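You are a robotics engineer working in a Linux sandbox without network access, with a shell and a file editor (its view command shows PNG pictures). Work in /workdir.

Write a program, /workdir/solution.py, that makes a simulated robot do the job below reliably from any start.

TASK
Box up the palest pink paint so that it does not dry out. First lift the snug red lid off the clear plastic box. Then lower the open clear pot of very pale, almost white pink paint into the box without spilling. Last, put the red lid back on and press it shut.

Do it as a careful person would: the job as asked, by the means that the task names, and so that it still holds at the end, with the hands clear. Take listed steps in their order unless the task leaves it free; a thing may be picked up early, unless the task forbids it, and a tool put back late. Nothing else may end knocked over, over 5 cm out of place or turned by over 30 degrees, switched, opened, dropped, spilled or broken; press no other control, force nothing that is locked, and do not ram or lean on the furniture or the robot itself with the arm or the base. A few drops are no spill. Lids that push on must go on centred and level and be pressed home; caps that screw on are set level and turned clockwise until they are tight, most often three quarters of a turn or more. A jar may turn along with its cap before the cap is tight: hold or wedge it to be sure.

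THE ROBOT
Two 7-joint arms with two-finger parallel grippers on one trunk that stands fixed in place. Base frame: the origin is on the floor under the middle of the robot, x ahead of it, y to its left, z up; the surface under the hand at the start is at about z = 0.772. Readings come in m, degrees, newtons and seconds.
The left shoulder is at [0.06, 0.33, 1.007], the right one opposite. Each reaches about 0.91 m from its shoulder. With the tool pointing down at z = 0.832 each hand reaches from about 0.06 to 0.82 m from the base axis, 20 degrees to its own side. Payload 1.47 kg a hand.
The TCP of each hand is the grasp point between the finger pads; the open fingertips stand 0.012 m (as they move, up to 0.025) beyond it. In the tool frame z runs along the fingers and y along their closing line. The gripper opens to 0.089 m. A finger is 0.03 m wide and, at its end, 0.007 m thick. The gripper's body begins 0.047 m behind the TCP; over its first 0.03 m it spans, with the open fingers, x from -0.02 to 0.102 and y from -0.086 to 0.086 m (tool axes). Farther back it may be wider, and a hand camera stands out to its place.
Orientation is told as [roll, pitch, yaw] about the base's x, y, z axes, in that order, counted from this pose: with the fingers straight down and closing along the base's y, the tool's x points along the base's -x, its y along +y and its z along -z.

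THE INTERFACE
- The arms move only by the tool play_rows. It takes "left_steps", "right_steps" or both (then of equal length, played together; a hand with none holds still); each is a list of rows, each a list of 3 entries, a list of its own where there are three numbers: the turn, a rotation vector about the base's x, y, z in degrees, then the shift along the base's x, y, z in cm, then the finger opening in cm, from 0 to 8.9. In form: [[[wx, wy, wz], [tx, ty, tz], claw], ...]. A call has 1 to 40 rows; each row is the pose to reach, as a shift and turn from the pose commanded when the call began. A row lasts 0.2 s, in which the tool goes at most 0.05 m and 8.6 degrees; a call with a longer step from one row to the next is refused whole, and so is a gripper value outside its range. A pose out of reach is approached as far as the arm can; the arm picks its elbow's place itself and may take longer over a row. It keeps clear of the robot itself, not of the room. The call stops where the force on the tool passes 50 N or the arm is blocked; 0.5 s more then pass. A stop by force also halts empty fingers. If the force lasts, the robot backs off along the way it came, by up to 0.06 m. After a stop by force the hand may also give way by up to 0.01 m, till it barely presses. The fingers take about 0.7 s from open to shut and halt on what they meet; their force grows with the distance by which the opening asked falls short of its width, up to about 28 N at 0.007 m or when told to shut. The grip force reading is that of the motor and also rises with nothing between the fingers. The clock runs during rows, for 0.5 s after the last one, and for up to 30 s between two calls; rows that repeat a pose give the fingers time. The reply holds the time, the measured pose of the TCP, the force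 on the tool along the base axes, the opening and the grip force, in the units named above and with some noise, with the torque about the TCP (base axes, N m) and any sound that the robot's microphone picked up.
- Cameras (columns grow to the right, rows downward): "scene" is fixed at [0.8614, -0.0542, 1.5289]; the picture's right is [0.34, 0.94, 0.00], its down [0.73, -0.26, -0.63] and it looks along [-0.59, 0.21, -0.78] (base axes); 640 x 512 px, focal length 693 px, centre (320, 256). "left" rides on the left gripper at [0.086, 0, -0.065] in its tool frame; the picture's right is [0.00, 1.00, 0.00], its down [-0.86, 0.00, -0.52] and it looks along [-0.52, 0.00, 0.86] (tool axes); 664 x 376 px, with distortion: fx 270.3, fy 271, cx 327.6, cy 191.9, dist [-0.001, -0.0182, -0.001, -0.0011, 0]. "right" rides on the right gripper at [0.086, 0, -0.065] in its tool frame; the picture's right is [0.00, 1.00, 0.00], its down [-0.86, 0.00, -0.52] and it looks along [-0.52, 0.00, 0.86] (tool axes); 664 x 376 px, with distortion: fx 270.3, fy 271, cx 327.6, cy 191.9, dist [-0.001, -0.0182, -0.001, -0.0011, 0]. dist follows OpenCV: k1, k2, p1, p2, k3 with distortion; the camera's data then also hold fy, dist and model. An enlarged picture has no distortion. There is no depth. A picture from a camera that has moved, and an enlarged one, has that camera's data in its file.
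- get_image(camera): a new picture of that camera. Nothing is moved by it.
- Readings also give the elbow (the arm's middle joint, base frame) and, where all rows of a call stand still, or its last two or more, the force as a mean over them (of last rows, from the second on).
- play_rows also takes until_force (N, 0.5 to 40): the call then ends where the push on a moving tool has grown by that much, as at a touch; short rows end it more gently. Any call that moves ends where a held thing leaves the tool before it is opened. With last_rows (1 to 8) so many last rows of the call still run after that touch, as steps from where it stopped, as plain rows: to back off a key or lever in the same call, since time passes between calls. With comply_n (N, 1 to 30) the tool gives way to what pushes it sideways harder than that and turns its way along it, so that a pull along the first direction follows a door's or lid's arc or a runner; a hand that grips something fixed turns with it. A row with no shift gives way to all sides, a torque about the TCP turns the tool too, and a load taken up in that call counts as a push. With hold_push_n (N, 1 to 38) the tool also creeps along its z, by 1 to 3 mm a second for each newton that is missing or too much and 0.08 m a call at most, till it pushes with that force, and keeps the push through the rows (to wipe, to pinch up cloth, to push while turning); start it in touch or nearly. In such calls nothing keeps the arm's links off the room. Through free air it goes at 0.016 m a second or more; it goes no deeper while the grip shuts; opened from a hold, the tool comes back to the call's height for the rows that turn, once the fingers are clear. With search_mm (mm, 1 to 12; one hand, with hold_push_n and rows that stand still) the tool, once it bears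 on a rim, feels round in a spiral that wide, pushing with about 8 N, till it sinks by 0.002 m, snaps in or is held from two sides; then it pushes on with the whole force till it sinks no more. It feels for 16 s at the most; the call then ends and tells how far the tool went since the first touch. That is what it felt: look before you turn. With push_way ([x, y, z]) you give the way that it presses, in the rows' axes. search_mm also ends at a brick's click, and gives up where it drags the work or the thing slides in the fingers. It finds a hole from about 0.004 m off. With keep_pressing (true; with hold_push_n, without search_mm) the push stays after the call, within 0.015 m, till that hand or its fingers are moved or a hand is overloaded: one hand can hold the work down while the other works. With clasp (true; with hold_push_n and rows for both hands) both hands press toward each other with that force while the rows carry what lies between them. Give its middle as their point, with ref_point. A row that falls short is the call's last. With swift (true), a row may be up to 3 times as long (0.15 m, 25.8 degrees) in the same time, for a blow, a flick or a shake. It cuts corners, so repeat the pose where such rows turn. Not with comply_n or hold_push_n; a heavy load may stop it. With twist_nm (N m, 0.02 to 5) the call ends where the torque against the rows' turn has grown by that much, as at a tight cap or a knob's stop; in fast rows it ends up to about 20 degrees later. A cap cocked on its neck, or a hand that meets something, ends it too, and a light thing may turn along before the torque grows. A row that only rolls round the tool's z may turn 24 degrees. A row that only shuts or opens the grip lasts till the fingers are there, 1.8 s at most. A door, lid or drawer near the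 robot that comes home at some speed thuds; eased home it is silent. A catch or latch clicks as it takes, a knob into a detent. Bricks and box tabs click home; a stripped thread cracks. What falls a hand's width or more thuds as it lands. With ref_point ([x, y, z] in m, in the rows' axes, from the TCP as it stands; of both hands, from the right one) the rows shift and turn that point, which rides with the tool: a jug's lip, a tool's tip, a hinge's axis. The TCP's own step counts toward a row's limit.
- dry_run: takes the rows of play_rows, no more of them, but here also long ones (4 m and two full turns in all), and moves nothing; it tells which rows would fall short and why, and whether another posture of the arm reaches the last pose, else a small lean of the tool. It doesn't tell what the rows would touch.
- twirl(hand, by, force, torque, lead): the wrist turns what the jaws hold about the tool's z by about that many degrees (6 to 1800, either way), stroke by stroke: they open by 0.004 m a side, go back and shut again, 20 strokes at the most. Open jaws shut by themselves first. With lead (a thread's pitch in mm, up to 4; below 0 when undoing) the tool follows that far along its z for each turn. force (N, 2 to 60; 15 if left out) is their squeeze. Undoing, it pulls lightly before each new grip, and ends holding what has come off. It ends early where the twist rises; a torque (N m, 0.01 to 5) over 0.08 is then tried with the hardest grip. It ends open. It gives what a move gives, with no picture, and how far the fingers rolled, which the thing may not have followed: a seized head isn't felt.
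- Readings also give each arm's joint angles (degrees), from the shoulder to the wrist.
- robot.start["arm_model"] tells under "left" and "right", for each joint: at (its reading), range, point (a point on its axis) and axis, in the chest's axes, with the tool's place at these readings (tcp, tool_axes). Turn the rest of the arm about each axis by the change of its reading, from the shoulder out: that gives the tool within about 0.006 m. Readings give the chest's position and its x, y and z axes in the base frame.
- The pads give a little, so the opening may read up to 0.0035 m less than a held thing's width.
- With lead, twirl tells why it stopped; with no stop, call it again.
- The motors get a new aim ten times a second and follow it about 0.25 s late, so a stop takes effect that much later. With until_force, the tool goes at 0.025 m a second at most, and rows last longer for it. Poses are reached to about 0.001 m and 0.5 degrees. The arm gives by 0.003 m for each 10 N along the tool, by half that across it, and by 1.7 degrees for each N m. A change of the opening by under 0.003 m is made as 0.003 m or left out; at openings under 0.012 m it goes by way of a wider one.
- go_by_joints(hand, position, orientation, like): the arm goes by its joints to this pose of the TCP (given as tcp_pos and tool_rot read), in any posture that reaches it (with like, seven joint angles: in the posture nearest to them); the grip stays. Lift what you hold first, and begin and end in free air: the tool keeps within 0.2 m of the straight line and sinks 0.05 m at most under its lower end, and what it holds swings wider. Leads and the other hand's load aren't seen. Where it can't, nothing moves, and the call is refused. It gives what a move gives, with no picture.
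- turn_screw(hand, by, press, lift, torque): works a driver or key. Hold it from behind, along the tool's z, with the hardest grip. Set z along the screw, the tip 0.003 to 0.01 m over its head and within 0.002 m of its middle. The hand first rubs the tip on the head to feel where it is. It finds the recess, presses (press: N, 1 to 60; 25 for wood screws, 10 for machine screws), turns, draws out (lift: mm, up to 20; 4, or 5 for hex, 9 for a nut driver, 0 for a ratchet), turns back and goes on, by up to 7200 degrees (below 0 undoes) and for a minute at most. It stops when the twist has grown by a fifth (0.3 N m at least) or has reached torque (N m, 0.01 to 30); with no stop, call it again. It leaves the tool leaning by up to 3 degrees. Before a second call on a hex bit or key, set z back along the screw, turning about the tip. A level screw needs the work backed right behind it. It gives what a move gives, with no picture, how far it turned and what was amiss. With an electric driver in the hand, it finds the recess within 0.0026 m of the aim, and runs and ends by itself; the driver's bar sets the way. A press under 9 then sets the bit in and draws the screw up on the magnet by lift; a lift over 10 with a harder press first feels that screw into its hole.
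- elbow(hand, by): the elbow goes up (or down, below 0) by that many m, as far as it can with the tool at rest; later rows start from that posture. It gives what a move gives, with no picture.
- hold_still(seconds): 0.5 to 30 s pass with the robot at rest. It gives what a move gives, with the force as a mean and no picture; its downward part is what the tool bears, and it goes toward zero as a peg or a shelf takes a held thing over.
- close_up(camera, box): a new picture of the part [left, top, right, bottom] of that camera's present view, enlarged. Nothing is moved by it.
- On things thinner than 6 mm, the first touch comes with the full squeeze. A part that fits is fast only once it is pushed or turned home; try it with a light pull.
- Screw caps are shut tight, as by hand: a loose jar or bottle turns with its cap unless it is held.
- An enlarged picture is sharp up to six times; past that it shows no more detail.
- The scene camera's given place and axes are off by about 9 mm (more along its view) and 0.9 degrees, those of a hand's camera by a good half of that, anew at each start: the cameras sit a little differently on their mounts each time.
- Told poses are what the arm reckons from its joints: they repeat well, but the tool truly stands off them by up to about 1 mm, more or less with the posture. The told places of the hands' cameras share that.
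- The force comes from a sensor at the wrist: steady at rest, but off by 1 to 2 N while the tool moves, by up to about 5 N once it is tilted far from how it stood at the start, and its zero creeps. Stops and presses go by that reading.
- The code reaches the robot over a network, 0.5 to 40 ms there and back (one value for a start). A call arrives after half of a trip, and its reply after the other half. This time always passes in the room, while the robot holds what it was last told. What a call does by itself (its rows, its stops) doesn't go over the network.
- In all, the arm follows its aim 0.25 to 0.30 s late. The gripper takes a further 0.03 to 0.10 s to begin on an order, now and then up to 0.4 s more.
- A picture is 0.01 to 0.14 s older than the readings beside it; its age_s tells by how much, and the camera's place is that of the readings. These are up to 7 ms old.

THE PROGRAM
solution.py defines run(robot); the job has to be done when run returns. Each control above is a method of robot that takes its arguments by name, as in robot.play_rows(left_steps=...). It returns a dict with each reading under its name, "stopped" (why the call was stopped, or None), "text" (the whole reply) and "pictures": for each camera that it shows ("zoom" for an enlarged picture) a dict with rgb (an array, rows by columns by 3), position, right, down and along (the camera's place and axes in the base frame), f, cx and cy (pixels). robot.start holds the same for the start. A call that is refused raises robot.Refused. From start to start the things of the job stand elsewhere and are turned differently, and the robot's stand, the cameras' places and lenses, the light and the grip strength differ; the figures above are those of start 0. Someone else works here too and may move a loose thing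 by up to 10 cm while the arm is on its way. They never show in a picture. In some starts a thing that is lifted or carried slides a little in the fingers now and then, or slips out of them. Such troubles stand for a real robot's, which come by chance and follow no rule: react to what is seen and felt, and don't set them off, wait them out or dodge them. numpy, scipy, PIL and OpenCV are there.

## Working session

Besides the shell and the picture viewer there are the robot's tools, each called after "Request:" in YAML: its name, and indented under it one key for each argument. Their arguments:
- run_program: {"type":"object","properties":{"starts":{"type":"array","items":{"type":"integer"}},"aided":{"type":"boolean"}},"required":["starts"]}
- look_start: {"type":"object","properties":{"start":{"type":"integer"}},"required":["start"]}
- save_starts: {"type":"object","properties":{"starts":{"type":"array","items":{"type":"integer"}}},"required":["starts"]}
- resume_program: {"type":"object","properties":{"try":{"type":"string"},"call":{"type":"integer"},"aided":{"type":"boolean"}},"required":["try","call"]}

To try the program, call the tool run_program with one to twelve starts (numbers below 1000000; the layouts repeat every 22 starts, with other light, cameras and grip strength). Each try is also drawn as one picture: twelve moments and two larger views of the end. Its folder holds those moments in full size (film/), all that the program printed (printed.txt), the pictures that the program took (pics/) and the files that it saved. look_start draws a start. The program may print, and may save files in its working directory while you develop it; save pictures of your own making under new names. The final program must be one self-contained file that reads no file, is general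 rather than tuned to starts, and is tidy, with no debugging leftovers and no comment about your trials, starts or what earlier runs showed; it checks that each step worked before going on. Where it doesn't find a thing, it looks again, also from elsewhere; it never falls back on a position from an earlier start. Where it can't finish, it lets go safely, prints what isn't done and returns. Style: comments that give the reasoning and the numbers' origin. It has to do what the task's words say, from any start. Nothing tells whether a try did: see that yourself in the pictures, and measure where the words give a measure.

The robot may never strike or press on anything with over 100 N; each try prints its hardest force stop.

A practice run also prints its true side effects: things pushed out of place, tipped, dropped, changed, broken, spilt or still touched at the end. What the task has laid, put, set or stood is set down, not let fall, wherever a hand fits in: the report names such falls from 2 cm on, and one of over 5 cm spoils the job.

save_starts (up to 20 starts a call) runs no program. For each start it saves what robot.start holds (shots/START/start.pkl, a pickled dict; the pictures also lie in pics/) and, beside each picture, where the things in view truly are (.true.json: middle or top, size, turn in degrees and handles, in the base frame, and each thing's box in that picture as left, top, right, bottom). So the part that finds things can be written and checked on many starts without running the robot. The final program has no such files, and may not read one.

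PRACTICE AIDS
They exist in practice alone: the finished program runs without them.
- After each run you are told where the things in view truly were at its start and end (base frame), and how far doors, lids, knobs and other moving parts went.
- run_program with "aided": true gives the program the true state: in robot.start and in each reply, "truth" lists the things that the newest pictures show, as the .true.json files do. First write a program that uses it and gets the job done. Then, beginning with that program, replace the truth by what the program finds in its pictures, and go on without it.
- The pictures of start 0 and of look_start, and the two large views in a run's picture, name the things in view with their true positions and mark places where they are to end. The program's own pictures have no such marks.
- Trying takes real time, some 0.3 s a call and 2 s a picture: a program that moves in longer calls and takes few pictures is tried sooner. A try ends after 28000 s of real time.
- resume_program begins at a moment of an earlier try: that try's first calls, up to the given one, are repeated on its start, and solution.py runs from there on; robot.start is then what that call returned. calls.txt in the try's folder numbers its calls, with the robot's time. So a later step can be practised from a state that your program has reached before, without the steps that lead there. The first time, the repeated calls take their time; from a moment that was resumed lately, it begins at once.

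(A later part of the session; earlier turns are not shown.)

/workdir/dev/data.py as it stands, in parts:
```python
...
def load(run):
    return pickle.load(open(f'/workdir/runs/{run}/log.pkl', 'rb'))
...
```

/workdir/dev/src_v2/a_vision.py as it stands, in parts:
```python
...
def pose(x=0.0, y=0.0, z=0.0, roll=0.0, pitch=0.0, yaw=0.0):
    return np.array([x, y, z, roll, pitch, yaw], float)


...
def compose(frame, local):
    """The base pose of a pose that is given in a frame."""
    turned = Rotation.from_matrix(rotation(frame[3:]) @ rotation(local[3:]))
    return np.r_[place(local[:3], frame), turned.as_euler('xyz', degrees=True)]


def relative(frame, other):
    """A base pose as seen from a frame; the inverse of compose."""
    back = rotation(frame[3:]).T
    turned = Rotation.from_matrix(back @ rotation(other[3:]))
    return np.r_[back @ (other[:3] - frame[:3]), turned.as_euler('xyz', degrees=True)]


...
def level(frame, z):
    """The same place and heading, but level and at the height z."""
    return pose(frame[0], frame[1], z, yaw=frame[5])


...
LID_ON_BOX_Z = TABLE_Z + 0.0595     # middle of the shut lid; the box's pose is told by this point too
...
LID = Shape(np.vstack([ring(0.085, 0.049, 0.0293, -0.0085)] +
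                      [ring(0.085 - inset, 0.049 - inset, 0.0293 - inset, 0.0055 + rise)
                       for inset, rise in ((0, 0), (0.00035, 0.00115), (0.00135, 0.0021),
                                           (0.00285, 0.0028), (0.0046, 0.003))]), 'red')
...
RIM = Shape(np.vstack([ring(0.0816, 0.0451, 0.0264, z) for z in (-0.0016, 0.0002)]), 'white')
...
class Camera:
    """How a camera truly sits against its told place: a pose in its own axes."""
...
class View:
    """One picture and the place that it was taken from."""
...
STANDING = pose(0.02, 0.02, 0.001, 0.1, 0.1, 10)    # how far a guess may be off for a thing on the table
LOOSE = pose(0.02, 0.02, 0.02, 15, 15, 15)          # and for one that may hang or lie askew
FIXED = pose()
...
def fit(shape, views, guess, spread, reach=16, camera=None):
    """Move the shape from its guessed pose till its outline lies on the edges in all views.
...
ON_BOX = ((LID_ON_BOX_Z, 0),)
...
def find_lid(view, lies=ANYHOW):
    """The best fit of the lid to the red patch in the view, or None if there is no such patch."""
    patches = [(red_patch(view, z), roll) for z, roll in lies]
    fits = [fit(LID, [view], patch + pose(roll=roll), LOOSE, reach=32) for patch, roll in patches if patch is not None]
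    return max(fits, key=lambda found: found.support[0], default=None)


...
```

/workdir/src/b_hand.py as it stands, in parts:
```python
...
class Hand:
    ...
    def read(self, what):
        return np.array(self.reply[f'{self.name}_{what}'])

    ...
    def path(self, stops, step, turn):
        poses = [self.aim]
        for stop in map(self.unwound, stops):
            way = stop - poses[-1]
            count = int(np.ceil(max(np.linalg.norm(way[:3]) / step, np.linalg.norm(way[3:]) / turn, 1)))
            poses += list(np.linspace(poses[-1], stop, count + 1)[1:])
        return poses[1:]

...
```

```bash
cd /workdir; cat src/a_vision.py
```

```text
"""Box up the palest pink paint: lid off, pot in, lid back on and pressed shut.

The empty box is so light that it would come up with its snug lid, so one hand (the holder)
grips its near end all the time while the other (the worker) moves the lid and the pot.
Everything is located by fitting its known outline to the edges in the hand cameras' pictures.

A pose is [x, y, z, roll, pitch, yaw] in the base frame, in metres and degrees.
"""
from collections import namedtuple

import cv2
import numpy as np
from scipy.ndimage import gaussian_filter1d, map_coordinates
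from scipy.spatial.transform import Rotation


# ------------------------------------------------------------------------------------ geometry

def pose(x=0.0, y=0.0, z=0.0, roll=0.0, pitch=0.0, yaw=0.0):
    return np.array([x, y, z, roll, pitch, yaw], float)


def rotation(angles):
    return Rotation.from_euler('xyz', angles, degrees=True).as_matrix()


def place(points, frame):
    """Base coordinates of points that are given in a frame."""
    return points @ rotation(frame[3:]).T + frame[:3]


def compose(frame, local):
    """The base pose of a pose that is given in a frame."""
    turned = Rotation.from_matrix(rotation(frame[3:]) @ rotation(local[3:]))
    return np.r_[place(local[:3], frame), turned.as_euler('xyz', degrees=True)]


def relative(frame, other):
    """A base pose as seen from a frame; the inverse of compose."""
    back = rotation(frame[3:]).T
    turned = Rotation.from_matrix(back @ rotation(other[3:]))
    return np.r_[back @ (other[:3] - frame[:3]), turned.as_euler('xyz', degrees=True)]


def at_height(frame, z):
    return np.r_[frame[:2], z, frame[3:]]


def level(frame, z):
    """The same place and heading, but level and at the height z."""
    return pose(frame[0], frame[1], z, yaw=frame[5])


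def tilt(frame):
    return np.degrees(np.arccos(min(1.0, rotation(frame[3:])[2, 2])))


def apart(a, b):
    return np.hypot(a[0] - b[0], a[1] - b[1])


def ring(half_x, half_y, radius, z):
    """Points round a rectangle with rounded corners (a circle if the radius fills it)."""
    arc = np.radians(np.linspace(0, 90, 9))
    corners = []
    for quarter, (sx, sy) in enumerate(((1, 1), (-1, 1), (-1, -1), (1, -1))):
        angle = arc + quarter * np.pi / 2
        corners.append(np.c_[sx * (half_x - radius) + radius * np.cos(angle),
                             sy * (half_y - radius) + radius * np.sin(angle), np.full(len(arc), z)])
    return np.vstack(corners)


# -------------------------------------------------------------------------------------- things

# A shape is the convex hull of its points. In the named shade it is lighter than what lies round it.
Shape = namedtuple('Shape', 'points shade')

TABLE_Z = 0.772                     # as stated for the robot; the other sizes are measured on the things
LID_ON_BOX_Z = TABLE_Z + 0.0595     # middle of the shut lid; the box's pose is told by this point too
LID_ON_TABLE_Z = TABLE_Z + 0.013
PAINT_Z = TABLE_Z + 0.046           # surface of the paint in the standing pot
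PAINT_RADIUS = 0.0315

# The lid is 170 x 98 x 17 mm, with 29 mm corners and a top edge rounded by 4.6 x 3 mm.
LID = Shape(np.vstack([ring(0.085, 0.049, 0.0293, -0.0085)] +
                      [ring(0.085 - inset, 0.049 - inset, 0.0293 - inset, 0.0055 + rise)
                       for inset, rise in ((0, 0), (0.00035, 0.00115), (0.00135, 0.0021),
                                           (0.00285, 0.0028), (0.0046, 0.003))]), 'red')
# The bead round the open box's mouth, as it shows against the darker table.
RIM = Shape(np.vstack([ring(0.0816, 0.0451, 0.0264, z) for z in (-0.0016, 0.0002)]), 'white')


# -------------------------------------------------------------------------------------- seeing

class Camera:
    """How a camera truly sits against its told place: a pose in its own axes."""

    def __init__(self):
        self.error = pose()


class View:
    """One picture and the place that it was taken from."""

    def __init__(self, picture, camera):
        self.camera = camera
        self.position = np.array(picture['position'])
        self.axes = np.column_stack([picture['right'], picture['down'], picture['along']])
        self.focal = np.array([picture['f'], picture.get('fy', picture['f'])])
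        self.centre = np.array([picture['cx'], picture['cy']]) - 0.5    # pixel 0 has its middle at 0.5
        self.distortion = picture.get('dist', [0.0] * 5)
        self.rgb = picture['rgb'].astype(np.float32)
        self.shades = {'red': self.rgb[..., 0] - self.rgb[..., 1:].mean(2), 'white': self.rgb.min(2)}

    def rays(self, points, error=None):
        """Where points lie in an ideal picture of focal length 1."""
        error = self.camera.error if error is None else error
        seen = ((points - self.position) @ self.axes - error[:3]) @ rotation(error[3:])
        return seen[..., :2] / np.maximum(seen[..., 2:], 0.005)

    def project(self, points, error=None):
        k1, k2, p1, p2, k3 = self.distortion
        x, y = np.moveaxis(self.rays(points, error), -1, 0)
        r2 = np.minimum(x * x + y * y, 2.5)     # beyond the picture's corners the lens formula folds back
        gain = 1 + r2 * (k1 + r2 * (k2 + r2 * k3))
        return self.centre + self.focal * np.stack([x * gain + 2 * p1 * x * y + p2 * (r2 + 2 * x * x),
                                                    y * gain + 2 * p2 * x * y + p1 * (r2 + 2 * y * y)], -1)

    def shows(self, pixels, margin=4):
        return np.all((pixels > margin) & (pixels < np.array(self.rgb.shape[1::-1]) - 1 - margin), -1)

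    def from_above(self, z):
        """The picture redrawn on the cells of GRID at the height z; NaN where it shows nothing."""
        pixels = self.project(np.dstack([GRID, np.full(GRID.shape[:2], z)]))
        flat = cv2.remap(self.rgb, pixels.astype(np.float32), None, cv2.INTER_LINEAR)
        flat[~self.shows(pixels, 1)] = np.nan
        return flat

    def edges(self, shape, frame, reach):
        """Look across the expected outline, reach pixels each way, for the steepest fall in shade.

        Gives the outline's points that have such an edge, the edges' pixels, their normals, and
        how many points of the outline lie in the picture.
        """
        hull = cv2.convexHull(self.rays(place(shape.points, frame)).astype(np.float32), returnPoints=False)
        corners = shape.points[np.r_[hull[:, 0], hull[0, 0]]]
        sides = np.diff(corners, axis=0)
        run = np.r_[0, np.cumsum(np.linalg.norm(sides, axis=1))]
        along = (np.arange(160) + 0.5) / 160 * run[-1]
        side = np.searchsorted(run, along) - 1
        points = corners[side] + sides[side] * ((along - run[side]) / np.diff(run)[side])[:, None]
        pixels = self.project(place(points, frame))
        tangents = self.project(place(points + 0.01 * sides[side], frame)) - pixels
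        tangents /= np.linalg.norm(tangents, axis=1, keepdims=True) + 1e-12
        usable = self.shows(pixels)
        if shape is LID:    # a flap, 66 mm wide, hangs from each end and hides the lower edge there
            usable &= (points[:, 2] > 0.003) | (abs(points[:, 1]) > 0.033)
        points, pixels, tangents = points[usable], pixels[usable], tangents[usable]
        normals = tangents[:, ::-1] * [1, -1]

        steps = np.arange(-reach - 3, reach + 3.1, 0.5)     # 3 px more for the smoothing to work on
        probes = pixels[:, None] + normals[:, None] * steps[:, None]
        profile = np.mean([map_coordinates(self.shades[shape.shade], (probes + k * tangents[:, None]).T[::-1],
                                           order=1, mode='nearest').T for k in (-1.5, 0, 1.5)], 0)
        if shape is LID and reach > 4:      # a glint on the border has red beyond it, so such dips are filled
            profile = np.maximum.accumulate(profile[:, ::-1], 1)[:, ::-1]
        fall = -2 * gaussian_filter1d(profile, 2, axis=1, order=1, mode='nearest')     # grey levels a pixel
        best = np.argmax(fall[:, 6:-6], 1) + 6
        before, peak, after = (fall[np.arange(len(best)), best + k] for k in (-1, 0, 1))
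        vertex = 0.5 * (before - after) / np.minimum(before - 2 * peak + after, -1e-6)
        found = pixels + normals * (steps[best] + 0.5 * vertex)[:, None]
        sharp = (peak > 4) & (peak >= before) & (peak >= after) & self.shows(found)   # grain stays under 4
        return points[sharp], found[sharp], normals[sharp], len(points)


# The part of the table that the arms can reach, in cells of about one pixel of the scene camera.
CELL = 0.002
GRID = np.stack(np.meshgrid(np.arange(0.2, 0.95, CELL), np.arange(-0.5, 0.5, CELL), indexing='ij'), -1)

# support: for each view, the share of the outline in the picture that has an edge within a pixel. The true
# pose has 0.9 or more, less what the fingers hide; a wrong one can match two sides at best, about 0.6.
# doubt: the standard error of each entry of the pose.
Fit = namedtuple('Fit', 'pose support doubt')

STANDING = pose(0.02, 0.02, 0.001, 0.1, 0.1, 10)    # how far a guess may be off for a thing on the table
LOOSE = pose(0.02, 0.02, 0.02, 15, 15, 15)          # and for one that may hang or lie askew
FIXED = pose()
MOUNT = pose(0.005, 0.005, 0.01, 0.6, 0.6, 0.6)     # the stated error of a hand camera's place


def fit(shape, views, guess, spread, reach=16, camera=None):
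    """Move the shape from its guessed pose till its outline lies on the edges in all views.

    With a camera, the error of that camera's mount is solved for as well, and stored in it.
    """
    start = np.r_[guess, camera.error if camera else FIXED]
    scale = np.r_[spread, MOUNT if camera else FIXED]
    free = np.diag(scale)[scale > 0]
    shift = np.zeros(len(free))     # from the start, in units of the spread

    def misses(values):
        return [((view.project(place(points, values[:6]), values[6:] if view.camera is camera else None)
                  - found) * normals).sum(1) for view, (points, found, normals, _) in zip(views, matches)]

    for pixels in [r for r in (48, 32, 16, 16, 8, 4, 2, 2) if r <= reach]:
        matches = [view.edges(shape, (start + shift @ free)[:6], pixels) for view in views]
        for _ in range(3):      # Gauss-Newton with Cauchy weights, so that fingers and glints count little
            values = start + shift @ free
            miss = np.concatenate(misses(values))
            slopes = np.array([(np.concatenate(misses(values + 1e-4 * way)) - miss) / 1e-4 for way in free])
            weights = 1 / (1 + (miss / (pixels / 4)) ** 2)
            information = (slopes * weights) @ slopes.T + np.eye(len(free))
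            shift -= np.linalg.solve(information, slopes @ (weights * miss) + shift)
        if camera:
            camera.error = (start + shift @ free)[6:]
    values = start + shift @ free
    support = [np.sum(abs(miss) < 1) / max(match[3], 40) for miss, match in zip(misses(values), matches)]
    return Fit(values[:6], np.array(support), (np.sqrt(np.diag(np.linalg.inv(information))) @ free)[:6])


def red_patch(view, z):
    """Pose of the largest red patch, taken to lie at the height z; None if it is too small for the lid."""
    red, green, blue = np.moveaxis(np.nan_to_num(view.from_above(z)), -1, 0)
    excess = red - (green + blue) / 2
    # The lid's red exceeds its green and blue, which are alike, by about half; its mirror image
    # in the steel table and the pink pictures stay under a third. Where red is clipped, less of it shows.
    mask = (excess > np.where(red > 250, 0.2, 0.33) * red) & (excess > 30) & (abs(green - blue) < 0.35 * excess)
    contours, _ = cv2.findContours(mask.astype(np.uint8), cv2.RETR_EXTERNAL, cv2.CHAIN_APPROX_NONE)
    patch = max(contours, key=cv2.contourArea, default=None)
    if patch is None or cv2.contourArea(patch) * CELL ** 2 < 0.003:     # a fifth of the lid's top
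        return None
    corners = GRID[0, 0] + CELL * cv2.boxPoints(cv2.minAreaRect(patch))[:, ::-1]
    dx, dy = max(corners[1] - corners[0], corners[2] - corners[1], key=np.linalg.norm)
    return pose(*corners.mean(0), z, yaw=(np.degrees(np.arctan2(dy, dx)) + 90) % 180 - 90)


# Heights and rolls at which the lid can come to rest: on the box, on the table, or leaning on the box.
ON_BOX = ((LID_ON_BOX_Z, 0),)
ANYHOW = ON_BOX + ((LID_ON_TABLE_Z, 0), (TABLE_Z + 0.04, 45), (TABLE_Z + 0.04, -45))


def find_lid(view, lies=ANYHOW):
    """The best fit of the lid to the red patch in the view, or None if there is no such patch."""
    patches = [(red_patch(view, z), roll) for z, roll in lies]
    fits = [fit(LID, [view], patch + pose(roll=roll), LOOSE, reach=32) for patch, roll in patches if patch is not None]
    return max(fits, key=lambda found: found.support[0], default=None)


ROUND = np.array([(np.cos(angle), np.sin(angle)) for angle in np.radians(np.arange(0, 360, 10))])


def paint_marks(view):
    """For each cell of GRID, how much it looks like the middle of a disc of very pale paint; NaN if out of sight.

    The mark is the step in log brightness from the paint to the table beyond the pot's lip that three
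    quarters of the way round reach. Paint makes a step of 0.3 or more, and nothing counts for more.
    """
    flat = view.from_above(PAINT_Z)
    light = np.log(flat.min(2) + 10)
    inside, outside = (np.array([np.roll(light, cells, (0, 1)) for cells in np.rint(ROUND * radius / CELL).astype(int)])
                       for radius in (PAINT_RADIUS - 0.004, PAINT_RADIUS + 0.0095))
    step = np.minimum(np.sort(inside - outside, 0)[len(ROUND) // 4] / 0.3, 1)
    # Least over greatest colour channel: over 0.85 for almost white paint, under 0.7 for lilac and light blue.
    colour = cv2.blur(np.nan_to_num(flat), (15, 15))
    paleness = colour.min(2) / (colour.max(2) + 1)
    return np.where(np.isnan(outside).any(0), np.nan, step * np.clip((paleness - 0.7) / 0.15, 0, 1))


def paint_edges(view, middles, z):
    """For circles round each middle, the share of the way round along which it gets darker within 3 mm.

    The first circle is the paint's edge. Three wider ones follow: a bright picture shows the pot's lip white too.
    """
    light = []
    for radius in PAINT_RADIUS + 0.0015 * np.arange(-1, 5):
        circles = np.dstack([middles[:, None] + ROUND * radius, np.full((len(middles), len(ROUND)), z)])
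        light.append(np.log(10 + map_coordinates(view.shades['white'], view.project(circles).T[::-1], order=1)))
    return np.tanh(np.subtract(light[:-2], light[2:]) / 0.12).mean(1)


def find_paint(views, near, within, z=PAINT_Z, witnesses=1):
    """Pose of the palest paint's surface in an upright pot within that distance of a place, or None.

    Glare and labels can be white and round too, but they shift from view to view.
    So the views vote, and a place that few of them show counts for less.
    """
    marks = np.array([paint_marks(view) for view in views])
    votes = cv2.blur(np.nansum(marks, 0) / (np.isfinite(marks).sum(0) + 1), (5, 5))
    votes[np.linalg.norm(GRID - near[:2], axis=2) > within] = -1
    cell = np.unravel_index(np.argmax(votes), votes.shape)
    if votes[cell] < 0.12:
        return None
    middles = GRID[cell] + np.mgrid[-0.008:0.0081:0.0005, -0.008:0.0081:0.0005].reshape(2, -1).T
    edges = [paint_edges(view, middles, z) for view, mark in zip(views, marks) if mark[cell] > 0.1]
    # Paint has a crisp edge nearly all round; a patch of glare fades out.
    sights = [middles[np.argmax(edge[0])] for edge in edges if edge.max() > 0.62]
    return pose(*np.median(sights, 0), z) if len(sights) >= witnesses else None
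```

```bash
cd /workdir; cat src/z_dev.py; echo ------; cat dev/r3.py; echo ------; cat dev/sum.py; echo -----; cat dev/ends.py; echo ----; cat dev/ed.py; ls runs | tail -40; nproc
```

```text
# ================================================================= development harness
import pickle as _pk, sys as _sys
np.set_printoptions(suppress=True, linewidth=200)
_LOG, _K, _T = [], {}, [0.0]
def _f(p): return 'None' if p is None else '[' + ' '.join('%.1f' % v for v in np.r_[np.array(p[:3]) * 1000, p[3:]]) + ']'
def _who():
    f = _sys._getframe(2); out = []
    while f is not None:
        if isinstance(f.f_locals.get('self'), Job) and not f.f_code.co_name.startswith(('<', '_')): out.append(f.f_code.co_name)
        f = f.f_back
    return out[0] if out else '-'
_OUT = []
def _p(*a): _OUT.append(' '.join(str(x) for x in a))
_STATES, _JOB = {}, []
_init = Job.__init__
def _init2(self, robot): _init(self, robot); _JOB[:] = [self]
Job.__init__ = _init2
def _snap(n):
    if _JOB:
        import copy; j = _JOB[0]
        _STATES[n] = copy.deepcopy(dict({k: v for k, v in vars(j).items() if k not in ('robot', 'hands', 'worker', 'holder')}, worker=j.worker.name,
            hands={h.name: (h.aim, h.opening, h.camera.error) for h in j.hands}))
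def restore(robot, run, n):
    st = dict(_pk.load(open('/workdir/runs/%s/states.pkl' % run, 'rb'))[n]); job = Job(robot); H = st.pop('hands'); w = st.pop('worker')
    for h in job.hands: h.aim, h.opening, h.camera.error = H[h.name]
    if w == 'right': job.holder, job.worker = job.hands
    vars(job).update(st); return job
class _Robot:
    def __init__(s, r): s.r = r; s.start = r.start; s.Refused = r.Refused; s.n = 0; s.up(r.start)
    def up(s, rep):
        for t in rep.get('truth') or []:
            if t['name'] in ('lid', 'odds box', 'pot of pale pink paint'):
                o = _K.get(t['name'])
                if o is None or np.linalg.norm(np.array(o['centre']) - t['centre']) > 0.0025 or abs(o['yaw'] - t['yaw']) > 1 or abs(o['tilt'] - t['tilt']) > 1:
                    _p('        TRUE', t['name'][:3], t['centre'], 'yaw', t['yaw'], 'tilt', t['tilt']); _K[t['name']] = t
    def __getattr__(s, name):
        def call(**kw):
            _snap(s.n); s.n += 1; who = _who()
            try: rep = getattr(s.r, name)(**kw)
            except s.Refused as e: _p(s.n, 'REFUSED', name, e); raise
            _T[0] = rep.get('time_s', _T[0])
            if name == 'get_image':
                c = kw['camera']; _LOG.append(dict(n=s.n, tag=who, cam=c, pic=rep['pictures'][c], truth=rep.get('truth'), known=dict(_K), rd={k: v for k, v in rep.items() if k not in ('pictures', 'truth')}))
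            elif name not in ('dry_run', 'hold_still'):
                h = kw.get('hand') or ('left' if 'left_steps' in kw else 'right')
                _p('%3d %5.1f %s %s' % (s.n, _T[0], who, h[0]), _f(rep[h + '_tcp_pos'] + rep[h + '_tool_rot']), 'F', rep[h + '_ft_force'], 'w', rep[h + '_gripper_width'],
                   'STOP ' + rep['stopped'][:45] if rep['stopped'] else '', 'SHORT %s' % rep[h + '_joint angles'] if any('out of reach' in k for k in rep) else '', 'HEARD ' + str(rep['heard']) if rep.get('heard') else '',
                   rep[h + '_joint angles'] if name == 'go_by_joints' else '')
            s.up(rep); return rep
        return call
_fit, _find_lid, _find_paint, _quiet = fit, find_lid, find_paint, [0]
def fit(shape, views, guess, spread, reach=16, camera=None):
    f = _fit(shape, views, guess, spread, reach, camera)
    if not _quiet[0]: _p('      fit', _who(), len(_LOG) - 1, 'LID' if shape is LID else 'RIM' if shape is RIM else 'PAINT', _f(f.pose), 'vs guess', _f(relative(guess, f.pose)), np.round(f.support, 2), 'cam ' + _f(camera.error) if camera else '')
    return f
def find_lid(view, *a):
    _quiet[0] = 1; f = _find_lid(view, *a); _quiet[0] = 0
    _p('      find_lid', _who(), len(_LOG) - 1, f and (_f(f.pose), round(float(f.support[0]), 2), _f(f.doubt))); return f
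def find_paint(views, *a, **k):
    f = _find_paint(views, *a, **k)
    _p('      paint', _who(), len(_LOG) - 1, _f(f))
    return f
_run = run
def run(robot):
    try: _run(_Robot(robot))
    except Exception:
        import traceback; _p(traceback.format_exc()); print(traceback.format_exc()[-900:])
    finally:
        open('trace.txt', 'w').write('\n'.join(_OUT) + '\n'); _pk.dump(_LOG, open('log.pkl', 'wb')); _pk.dump(_STATES, open('states.pkl', 'wb')); print('t', _T[0])
------
import sys,glob,os,json,numpy as np
from PIL import Image
ns={}; exec(open('/workdir/src/a_vision.py').read(),ns); globals().update(ns)
np.set_printoptions(suppress=True,precision=2,linewidth=200)
def f(p): return '[' + ' '.join('%5.1f' % v for v in np.r_[np.array(p[:3]) * 1000, p[3:]]) + ']'
run=sys.argv[1]; cams={'left':Camera(),'right':Camera(),'scene':Camera()}
P=[]
for p in sorted(glob.glob(f'/workdir/runs/{run}/pics/*.png'))[3:]:
    n,c=os.path.basename(p)[:-4].split('_'); d=json.load(open(p[:-4]+'.json')); d=d.get('camera',d) if 'position' not in d else d
    d['rgb']=np.array(Image.open(p).convert('RGB')); P.append((int(n),c,View(d,cams[c])))
for lo in (1,4):
    vs=[v for _,_,v in P[lo:lo+3]]; pl=[level(find_lid(v,ON_BOX).pose,LID_ON_BOX_Z) for v in vs]
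    r=fit(LID,vs,np.median(pl,0),STANDING,reach=48,camera=vs[0].camera)
w,h=P[12],P[13]; box=fit(LID,[w[2]],level(r.pose,LID_ON_BOX_Z),STANDING,reach=32).pose
fit(LID,[h[2]],box,FIXED,reach=32,camera=h[2].camera); print(run,'worker',w[1],'box',f(box))
for k in range(14,len(P)):
    n,c,v=P[k]
    if c!=h[1]: continue
    rim=fit(RIM,[v],box,pose(0.005,0.005,0.001,0.3,0.3,3))
    if rim.support[0]>0.7: box=rim.pose; print(n,'RIM',f(box),rim.support); continue
    if P[k-1][0]!=n-2: continue
    vs=[P[k-1][2],v]
    best=max((fit(LID,vs,compose(box,pose(z=z)),LOOSE,reach=32) for z in (0.003,0.013,0.028)),key=lambda r:r.support.sum())
    one=[fit(LID,[x],best.pose,LOOSE) for x in vs]
    print(n,'both',f(relative(box,best.pose)),best.support,' worker',f(relative(box,one[0].pose)),one[0].support,' holder',f(relative(box,one[1].pose)),one[1].support)
------
import sys,glob,re
for r in sorted(glob.glob('/workdir/runs/%s_start*'%sys.argv[1]),key=lambda s:int(s.split('start')[-1])):
    T=open(r+'/trace.txt').read().split('\n'); ev=[]
    for k,l in enumerate(T):
        w=l.split()
        if 'held thing' in l:
            nx=[x for x in T[k+1:k+6] if 'TRUE' in x]; ev.append('LOST@%s %s'%(w[2],nx[0].split('TRUE')[1] if nx else ''))
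        if 'SHORT' in l or 'REFUSED' in l or 'blo' in l and 'STOP' in l: ev.append('!!'+l[:60])
        if 'snap' in l and 'HEARD' in l: ev.append('snap '+re.search(r'F \[(.*?)\]',l).group(1).split(',')[-1]+' '+w[2])
        if 'paint' in l and 'None' in l: ev.append('nopaint@'+w[1])
        if 'INJECT' in l: ev.append(l.strip())
        if ' make_room ' in l: ev.append('slide')
        if ' fetch_lid ' in l and 'FETCH' not in ev: ev.append('FETCH')
    n=lambda s:sum(s in l for l in T)
    print(r.split('/')[-1],open(r+'/printed.txt').read()[:5],'pop',n('HEARD pop'),'pinch',sum(1 for l in T if ' pinch_lid ' in l and 'STOP' in l),'align',n('fit align'),'seat',n('fit lid_lies'),'press',n('fit press'),'locate',n('find_lid locate'),ev)
-----
import sys,re; sys.path.insert(0,'dev')
from mont import *
items=[]
for run in sorted(glob.glob(f'runs/{sys.argv[1]}_start*')):
    s=run.split('start')[1]
    calls=[l.split()[3] for l in open(run+'/calls.txt') if 'hold_still' not in l]
    code=''.join('I' if c=='get_image' else 'D' if c=='dry_run' else 'J' if c=='go_by_joints' else '.' for c in calls)
    # the holder's look at the rim right after the pot has been set in
    m=list(re.finditer(r'D\.I\.I\.{7,11}I\.I',code))
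    P=pics(run)[3:]
    if m:
        k=code[:m[-1].end()].count('I')-2
        items.append((P[k],f'{s} '+os.path.basename(P[k])[:-4]))
    else: items.append((P[0],f'{s} ?'))
    items.append((P[-1],f'{s} end '+os.path.basename(P[-1])[:-4]))
mont(items,'/tmp/m.png',4,400)
----
class F:
    def __init__(s,p): s.p='/workdir/src/'+p; s.s=open(s.p).read()
    def sub(s,a,b):
        assert s.s.count(a)==1,(s.s.count(a),a); s.s=s.s.replace(a,b)
    def between(s,a,b,new):
        i=s.s.index(a); j=s.s.index(b,i) if b else len(s.s); s.s=s.s[:i]+new+s.s[j:]
    def save(s): open(s.p,'w').write(s.s)
052_start15
052_start18
052_start21
052_start3
052_start7
053_start3
054_start3
055_start10
056_start10
057_start10
057_start18
057_start3
057_start47
057_start66
057_start67
058_start3300
058_start3301
058_start3302
058_start3303
058_start3304
058_start3305
058_start3306
058_start3307
058_start3308
058_start3309
058_start3310
059_start3311
059_start3312
059_start3313
059_start3314
059_start3315
059_start3316
059_start3317
059_start3318
059_start3319
059_start3320
059_start3321
060_start3306
060_start3314
060_start3320
2
```

```bash
cd /workdir; cat > dev/r4.py <<'E'
import sys,glob,os,json,numpy as np,pickle
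from PIL import Image
ns={}; exec(open('/workdir/src/a_vision.py').read(),ns); globals().update(ns)
np.set_printoptions(suppress=True,precision=2,linewidth=200)
def f(p): return '[' + ' '.join('%5.1f' % v for v in np.r_[np.array(p[:3]) * 1000, p[3:]]) + ']'
def one(run):
    cams={'left':Camera(),'right':Camera(),'scene':Camera()}
    P=[]
    for p in sorted(glob.glob(f'/workdir/runs/{run}/pics/*.png'))[3:]:
        n,c=os.path.basename(p)[:-4].split('_'); d=json.load(open(p[:-4]+'.json')); d=d.get('camera',d) if 'position' not in d else d
        d['rgb']=np.array(Image.open(p).convert('RGB')); P.append((int(n),c,View(d,cams[c])))
    for lo in (1,4):
        vs=[v for _,_,v in P[lo:lo+3]]; pl=[level(find_lid(v,ON_BOX).pose,LID_ON_BOX_Z) for v in vs]
        r=fit(LID,vs,np.median(pl,0),STANDING,reach=48,camera=vs[0].camera)
    w,h=P[12],P[13]; box=fit(LID,[w[2]],level(r.pose,LID_ON_BOX_Z),STANDING,reach=32).pose
    fit(LID,[h[2]],box,FIXED,reach=32,camera=h[2].camera); print(run,'worker',w[1],'box',f(box))
    out=[]; box0=box
    for k in range(14,len(P)):
        n,c,v=P[k]
        if c!=h[1]: continue
        rim=fit(RIM,[v],box,pose(0.005,0.005,0.001,0.3,0.3,3))
        if rim.support[0]>0.7: box=rim.pose; print(n,'RIM',f(relative(box0,box)),rim.support); continue
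        if P[k-1][0]!=n-2: continue
        vs=[P[k-1][2],v]
        best=max((fit(LID,vs,compose(box,pose(z=z)),LOOSE,reach=32) for z in (0.003,0.013,0.028)),key=lambda r:r.support.sum())
        one=[fit(LID,[x],best.pose,LOOSE) for x in vs]
        print(n,'both',f(relative(box,best.pose)),best.support,' W',f(relative(box,one[0].pose)),one[0].support,' H',f(relative(box,one[1].pose)),one[1].support)
for run in sys.argv[1:]:
    try: one(run)
    except Exception as e: print(run,'ERR',e)
E
(python3 dev/r4.py $(ls runs | grep ^058_) > /tmp/r58.txt &  python3 dev/r4.py $(ls runs | grep ^059_) > /tmp/r59.txt; wait); cat /tmp/r58.txt | cut -c1-175
```

```text
058_start3300 worker left box [481.0  47.7 831.9   0.0   0.1  -0.2]
85 RIM [ -0.0   0.1  -0.0  -0.2   0.0   0.1] [0.96]
106 RIM [ -0.2   0.1  -0.1  -0.2   0.0   0.1] [0.96]
130 RIM [ -0.2   0.2  -0.0  -0.3   0.0   0.1] [0.96]
152 both [ -0.2  -1.2  27.4   0.2  -0.1  -0.6] [0.81 0.6 ]  W [ -0.2  -1.2  27.5  -0.2   0.1  -0.6] [0.79]  H [  0.1  -0.7  27.4  -0.3  -0.1  -0.5] [0.75]
163 both [ -0.6  -0.0  12.7   0.2  -0.0  -0.3] [0.55 0.73]  W [ -0.6  -0.2  13.0  -0.1   0.0  -0.1] [0.81]  H [ -0.6   0.3  12.7  -0.1  -0.1  -0.1] [0.75]
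182 both [  0.3  -0.1   0.1   0.2   0.0  -0.3] [0.79 0.91]  W [  0.5  -0.0   0.5   0.6  -0.2  -0.2] [0.85]  H [ -0.0  -0.2   0.0   0.4  -0.0  -0.3] [0.97]
058_start3301 worker right box [530.4 -50.0 829.5  -0.0   0.0  -0.0]
85 RIM [ -0.3  -0.2  -0.1  -0.1   0.1  -0.1] [0.96]
106 RIM [ -0.2  -0.1  -0.2  -0.2   0.0   0.0] [0.99]
130 RIM [ -0.2  -0.0  -0.1  -0.2   0.1   0.0] [0.98]
155 both [  0.2 -10.1  16.2  15.9   1.2   0.2] [0.46 0.39]  W [  0.2 -12.6  27.4   0.7   0.5  -0.7] [0.79]  H [ -2.5 -10.0  16.8  14.8   1.7   1.2] [0.46]
161 both [  1.0 -10.7  16.3  15.1   1.2   0.7] [0.43 0.37]  W [  1.0 -13.1  27.3   0.3   0.5  -0.2] [0.79]  H [ -1.5 -11.1  17.0  15.0   1.5   1.4] [0.45]
166 both [  0.0 -14.0  12.8   0.7   0.2  -0.3] [0.75 0.8 ]  W [  1.0 -13.9  12.9   0.5   0.5  -0.2] [0.79]  H [ -0.1 -13.8  12.8   0.7   0.1  -0.0] [0.83]
187 both [  0.5 -13.2   0.2   0.4   0.2  -0.1] [0.89 0.89]  W [  0.6 -13.1   0.6  -0.3   0.3  -0.1] [0.89]  H [  0.1 -13.1   0.1   0.3  -0.0  -0.0] [0.95]
058_start3302 worker right box [529.1 -49.4 842.4   0.0   0.0   0.3]
64 RIM [ -2.3  -2.0   7.7   0.4  -0.1  -0.2] [0.78]
118 RIM [ -2.4   1.1   1.2   0.3  -0.8   0.2] [0.72]
058_start3303 worker right box [582.1   0.8 830.8  -0.0   0.1  -0.1]
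85 RIM [  0.2  -0.1   0.0  -0.1   0.0  -0.0] [0.97]
105 RIM [  0.2   0.0  -0.1  -0.1   0.1   0.1] [0.97]
128 both [ -0.7   0.3  28.5  -0.3  -0.1   0.3] [0.84 0.73]  W [ -0.6   0.4  28.2   0.3   0.1   0.3] [0.86]  H [ -0.7   0.2  28.6  -0.2  -0.2   0.4] [0.79]
133 both [ -0.6  -0.1  13.1   0.5   0.3   0.5] [0.86 0.79]  W [ -0.6   0.0  13.1   0.4   0.4   0.3] [0.86]  H [ -0.6  -0.1  13.0   0.6   0.3   0.5] [0.8]
141 both [  0.0  -0.3   1.3   0.1  -0.0  -0.3] [0.89 0.99]  W [  0.0  -0.3   1.0   0.1   0.3  -0.2] [0.9]  H [  0.1  -0.3   1.3   0.2  -0.0  -0.4] [0.99]
154 both [  0.0  -0.2   0.1   0.3  -0.0  -0.0] [0.88 0.99]  W [ -0.0  -0.2   0.4  -0.1  -0.1  -0.0] [0.88]  H [  0.0  -0.2   0.1   0.2  -0.0  -0.0] [0.99]
058_start3304 worker left box [581.4  -1.2 832.3  -0.0   0.0  -0.1]
85 RIM [ -0.2   0.1  -0.0  -0.2   0.1   0.2] [0.99]
105 RIM [ -0.3   0.1  -0.1  -0.2   0.1   0.2] [0.96]
128 both [ -0.5   0.2  27.9   0.3  -0.2  -0.2] [0.6  0.78]  W [ -0.3   0.1  27.8  -0.5   0.3  -0.2] [0.84]  H [ -0.5   0.4  27.9   0.3  -0.2   0.0] [0.84]
133 both [  0.0   0.4  12.9  -0.5   0.3  -0.3] [0.56 0.76]  W [  0.3   0.2  13.3  -0.6   0.3  -0.1] [0.84]  H [ -0.0   0.6  12.9  -0.5   0.2  -0.1] [0.77]
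141 both [ -0.1  -0.3   1.4   0.4  -0.0  -0.3] [0.78 0.96]  W [  0.3  -0.4   1.6  -0.0   0.1  -0.3] [0.92]  H [ -0.2  -0.2   1.3   0.3  -0.1  -0.3] [0.98]
153 both [  0.2   0.0   0.2   0.0  -0.0  -0.2] [0.86 0.95]  W [  0.5   0.0   0.8   0.0  -0.2  -0.2] [0.89]  H [ -0.0  -0.0   0.1   0.2  -0.1  -0.2] [0.97]
058_start3305 worker right box [532.2   0.5 830.7  -0.0   0.0   0.2]
85 RIM [ -0.1  -0.2  -0.2   0.1   0.1   0.1] [0.88]
106 RIM [ -0.2  -0.1  -0.1   0.0  -0.0   0.0] [0.94]
129 both [ -0.4   2.1  29.0  -0.2   0.0   0.1] [0.81 0.68]  W [ -0.6   2.2  28.8   0.2   0.1   0.0] [0.81]  H [ -0.4   1.8  29.1   0.1  -0.1   0.1] [0.78]
134 both [  0.1  -0.6  27.5  -0.1   0.1   0.0] [0.77 0.72]  W [ -0.1  -0.6  27.2   0.2   0.1   0.0] [0.83]  H [  0.1  -0.6  27.6  -0.0  -0.1   0.1] [0.76]
147 both [ -0.1   0.3   1.3   0.1   0.1  -0.2] [0.89 0.96]  W [  0.0   0.3   1.3  -0.1   0.2  -0.2] [0.89]  H [ -0.1   0.3   1.3   0.2   0.0  -0.2] [0.96]
160 both [ -0.1  -0.2   0.1   0.2   0.0  -0.1] [0.88 0.91]  W [ -0.1  -0.2   0.4  -0.2  -0.2  -0.1] [0.88]  H [ -0.1  -0.2   0.0   0.2   0.0  -0.1] [0.92]
058_start3306 worker left box [481.6 -50.4 832.0   0.0   0.1   0.0]
85 RIM [ -0.4  -0.5   0.1  -0.1  -0.0   0.0] [0.97]
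105 RIM [ -0.4  -0.5  -0.1  -0.2  -0.1  -0.0] [0.96]
128 both [  0.7  -0.8  27.8   0.2  -0.3  -0.1] [0.76 0.68]  W [  0.8  -0.8  27.3  -0.6   0.0  -0.1] [0.85]  H [  0.3  -0.3  27.8  -0.3  -0.5  -0.1] [0.78]
133 both [ -0.6  -0.0  13.5  -0.4  -0.1  -0.1] [0.64 0.68]  W [ -0.6  -0.1  13.4  -1.1   0.1  -0.0] [0.86]  H [ -1.1   0.4  13.4  -0.9  -0.2  -0.0] [0.75]
141 both [ -1.1   0.3   5.2  -1.0  -3.3  -0.3] [0.91 0.98]  W [ -1.2   0.2   5.1  -1.2  -3.2  -0.3] [0.92]  H [ -1.1   0.5   5.2  -1.3  -3.3  -0.2] [0.99]
180 both [ -0.1  -0.9  28.3   0.2  -0.5  -0.3] [0.61 0.71]  W [  0.0  -1.0  28.1  -0.5  -0.1  -0.2] [0.81]  H [ -0.1  -0.4  28.2  -0.2  -0.5  -0.2] [0.76]
186 both [  0.8  -0.2  28.4  -0.1  -0.1   0.1] [0.69 0.67]  W [  0.9  -0.3  28.1  -0.8   0.2   0.3] [0.83]  H [  0.8   0.4  28.4  -0.6  -0.2   0.2] [0.78]
191 both [  1.2  -0.2  13.1  -0.2  -0.1   0.1] [0.75 0.74]  W [  1.4  -0.4  12.9  -0.6   0.1   0.2] [0.81]  H [  1.1  -0.0  13.0  -0.4  -0.1   0.2] [0.77]
199 both [  1.7  -0.5   5.5   0.6   4.5   0.1] [0.85 0.97]  W [  1.7  -0.6   5.2   0.0   4.8   0.2] [0.92]  H [  1.6  -0.2   5.4   0.3   4.4   0.3] [1.]
220 both [  0.4  -1.0  28.4   1.1  -0.5  -0.2] [0.8  0.68]  W [  0.5  -1.1  28.0   0.4  -0.3  -0.1] [0.83]  H [  0.1  -0.6  28.5   0.7  -0.8  -0.1] [0.81]
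225 both [ -0.0  -0.1  14.1  -0.2  -1.0  -0.2] [0.51 0.68]  W [ -0.0  -0.2  14.2  -1.2  -0.6  -0.0] [0.82]  H [ -0.3   0.5  13.9  -1.0  -0.8  -0.0] [0.75]
233 both [  0.0  -0.0   1.1   0.4   0.2  -0.4] [0.89 0.94]  W [  0.2  -0.1   1.0   0.3   0.4  -0.4] [0.91]  H [ -0.0   0.1   1.1   0.3   0.1  -0.3] [0.95]
245 both [ -0.0  -0.4   0.1   0.3   0.2  -0.3] [0.89 0.99]  W [ -0.0  -0.5   0.3   0.5   0.2  -0.2] [0.89]  H [ -0.1  -0.4   0.0   0.3   0.1  -0.4] [0.99]
058_start3307 worker left box [482.2  -1.4 832.2   0.0   0.1   0.6]
85 RIM [  0.1   0.6   0.1  -0.2   0.2   0.1] [0.95]
106 RIM [ -0.0   0.6  -0.1  -0.3   0.1   0.1] [0.95]
129 both [  0.4  -0.3  27.9   0.2  -0.0   0.4] [0.87 0.64]  W [  0.6  -0.3  27.7  -0.1   0.2   0.4] [0.87]  H [ -0.0   0.3  28.1  -0.2  -0.4   0.6] [0.71]
134 both [ -0.3   0.8  12.9   0.3  -0.1  -0.2] [0.82 0.7 ]  W [ -0.1   0.7  12.9   0.1   0.1  -0.1] [0.88]  H [ -0.6   1.0  12.9   0.1  -0.2  -0.1] [0.74]
142 both [  0.1  -0.0   1.2   0.3  -0.0  -0.2] [0.89 0.87]  W [  0.4  -0.0   1.2   0.4   0.3  -0.3] [0.91]  H [  0.0  -0.0   1.3   0.2  -0.1  -0.2] [0.87]
154 both [  0.0   0.1   0.1  -0.0  -0.1  -0.2] [0.8 0.9]  W [  0.0   0.1   0.5   0.6  -0.1  -0.3] [0.88]  H [ -0.1  -0.2   0.0   0.4  -0.1  -0.3] [0.91]
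058_start3308 worker left box [481.1  -0.2 831.8   0.0   0.1   0.2]
85 RIM [  0.0  -0.2   0.1  -0.2   0.1   0.1] [0.95]
106 RIM [ -0.1  -0.0   0.0  -0.3   0.0   0.1] [0.95]
129 both [ -0.0  -1.4  28.0   0.6  -0.4   0.2] [0.76 0.62]  W [  0.1  -1.4  27.5  -0.0  -0.1   0.1] [0.81]  H [ -0.4  -0.6  28.2  -0.3  -0.7   0.1] [0.76]
134 both [ -0.2  -0.2  28.4  -0.2  -0.1   0.2] [0.79 0.63]  W [ -0.0  -0.2  28.0  -0.7   0.2   0.1] [0.82]  H [ -0.6   0.5  28.5  -0.8  -0.5   0.3] [0.73]
147 both [ -0.0   0.0   1.2   0.4   0.1  -0.1] [0.9  0.93]  W [  0.3   0.0   1.1   0.3   0.5  -0.2] [0.89]  H [ -0.1  -0.0   1.2   0.4   0.0  -0.1] [0.92]
161 both [  0.2  -0.3   0.0   0.5   0.1  -0.1] [0.88 0.95]  W [  0.3  -0.3   0.4   0.6   0.1  -0.1] [0.88]  H [ -0.0  -0.2  -0.0   0.4  -0.0  -0.1] [0.99]
058_start3309 worker left box [481.1  -0.1 831.2   0.0   0.2  -0.1]
85 RIM [ -0.5   0.1   0.1  -0.1  -0.0   0.0] [0.99]
105 RIM [ -0.5   0.1  -0.1  -0.2  -0.1   0.0] [1.]
128 both [ -0.8  -0.5  25.9   3.0  -0.1  -0.2] [0.76 0.63]  W [ -0.7  -0.6  25.5   2.6   0.2  -0.1] [0.83]  H [ -1.4   0.0  25.9   2.4  -0.4  -0.3] [0.79]
133 both [ -1.0  -0.3  27.7   0.2   0.3  -0.3] [0.74 0.56]  W [ -1.0  -0.5  27.5  -0.2   0.6  -0.2] [0.8]  H [ -1.6   0.3  27.7  -0.3  -0.1  -0.2] [0.77]
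146 both [  0.3  -0.6   1.4   0.5   0.0  -0.3] [0.86 0.97]  W [  0.3  -0.7   1.0   0.4   0.5  -0.4] [0.89]  H [  0.1  -0.4   1.4   0.2  -0.1  -0.3] [1.]
159 both [  0.2  -0.2   0.2   0.6  -0.0  -0.2] [0.88 0.88]  W [  0.3  -0.3   0.2   0.4   0.2  -0.1] [0.89]  H [ -0.1   0.1   0.2   0.2  -0.2  -0.2] [0.93]
058_start3310 worker left box [480.7  -0.5 831.4   0.0   0.1  -0.4]
85 RIM [ -0.1   0.2  -0.0  -0.1   0.0   0.1] [0.96]
106 RIM [ -0.2   0.3  -0.0  -0.2  -0.0   0.1] [0.94]
129 both [  0.2  -0.5  27.8   0.5  -0.2   0.2] [0.73 0.65]  W [  0.6  -0.6  27.6   0.1   0.1   0.3] [0.81]  H [  0.1   0.0  28.0  -0.0  -0.4   0.4] [0.73]
134 both [ -0.0   0.2  12.7  -0.3   0.1   0.0] [0.76 0.76]  W [  0.3   0.1  12.9   0.0   0.2   0.1] [0.81]  H [ -0.1   0.4  12.8  -0.4   0.0   0.1] [0.78]
142 both [  0.1  -0.2   1.3   0.2   0.0  -0.1] [0.89 0.93]  W [  0.7  -0.2   1.0   0.1   0.4  -0.2] [0.93]  H [  0.1  -0.3   1.3   0.3   0.0  -0.1] [0.93]
154 both [  0.1  -0.2   0.1   0.4   0.0  -0.1] [0.88 0.97]  W [  0.2  -0.3   0.5   0.5   0.0  -0.1] [0.88]  H [ -0.0  -0.1   0.0   0.2  -0.0  -0.1] [0.98]
```

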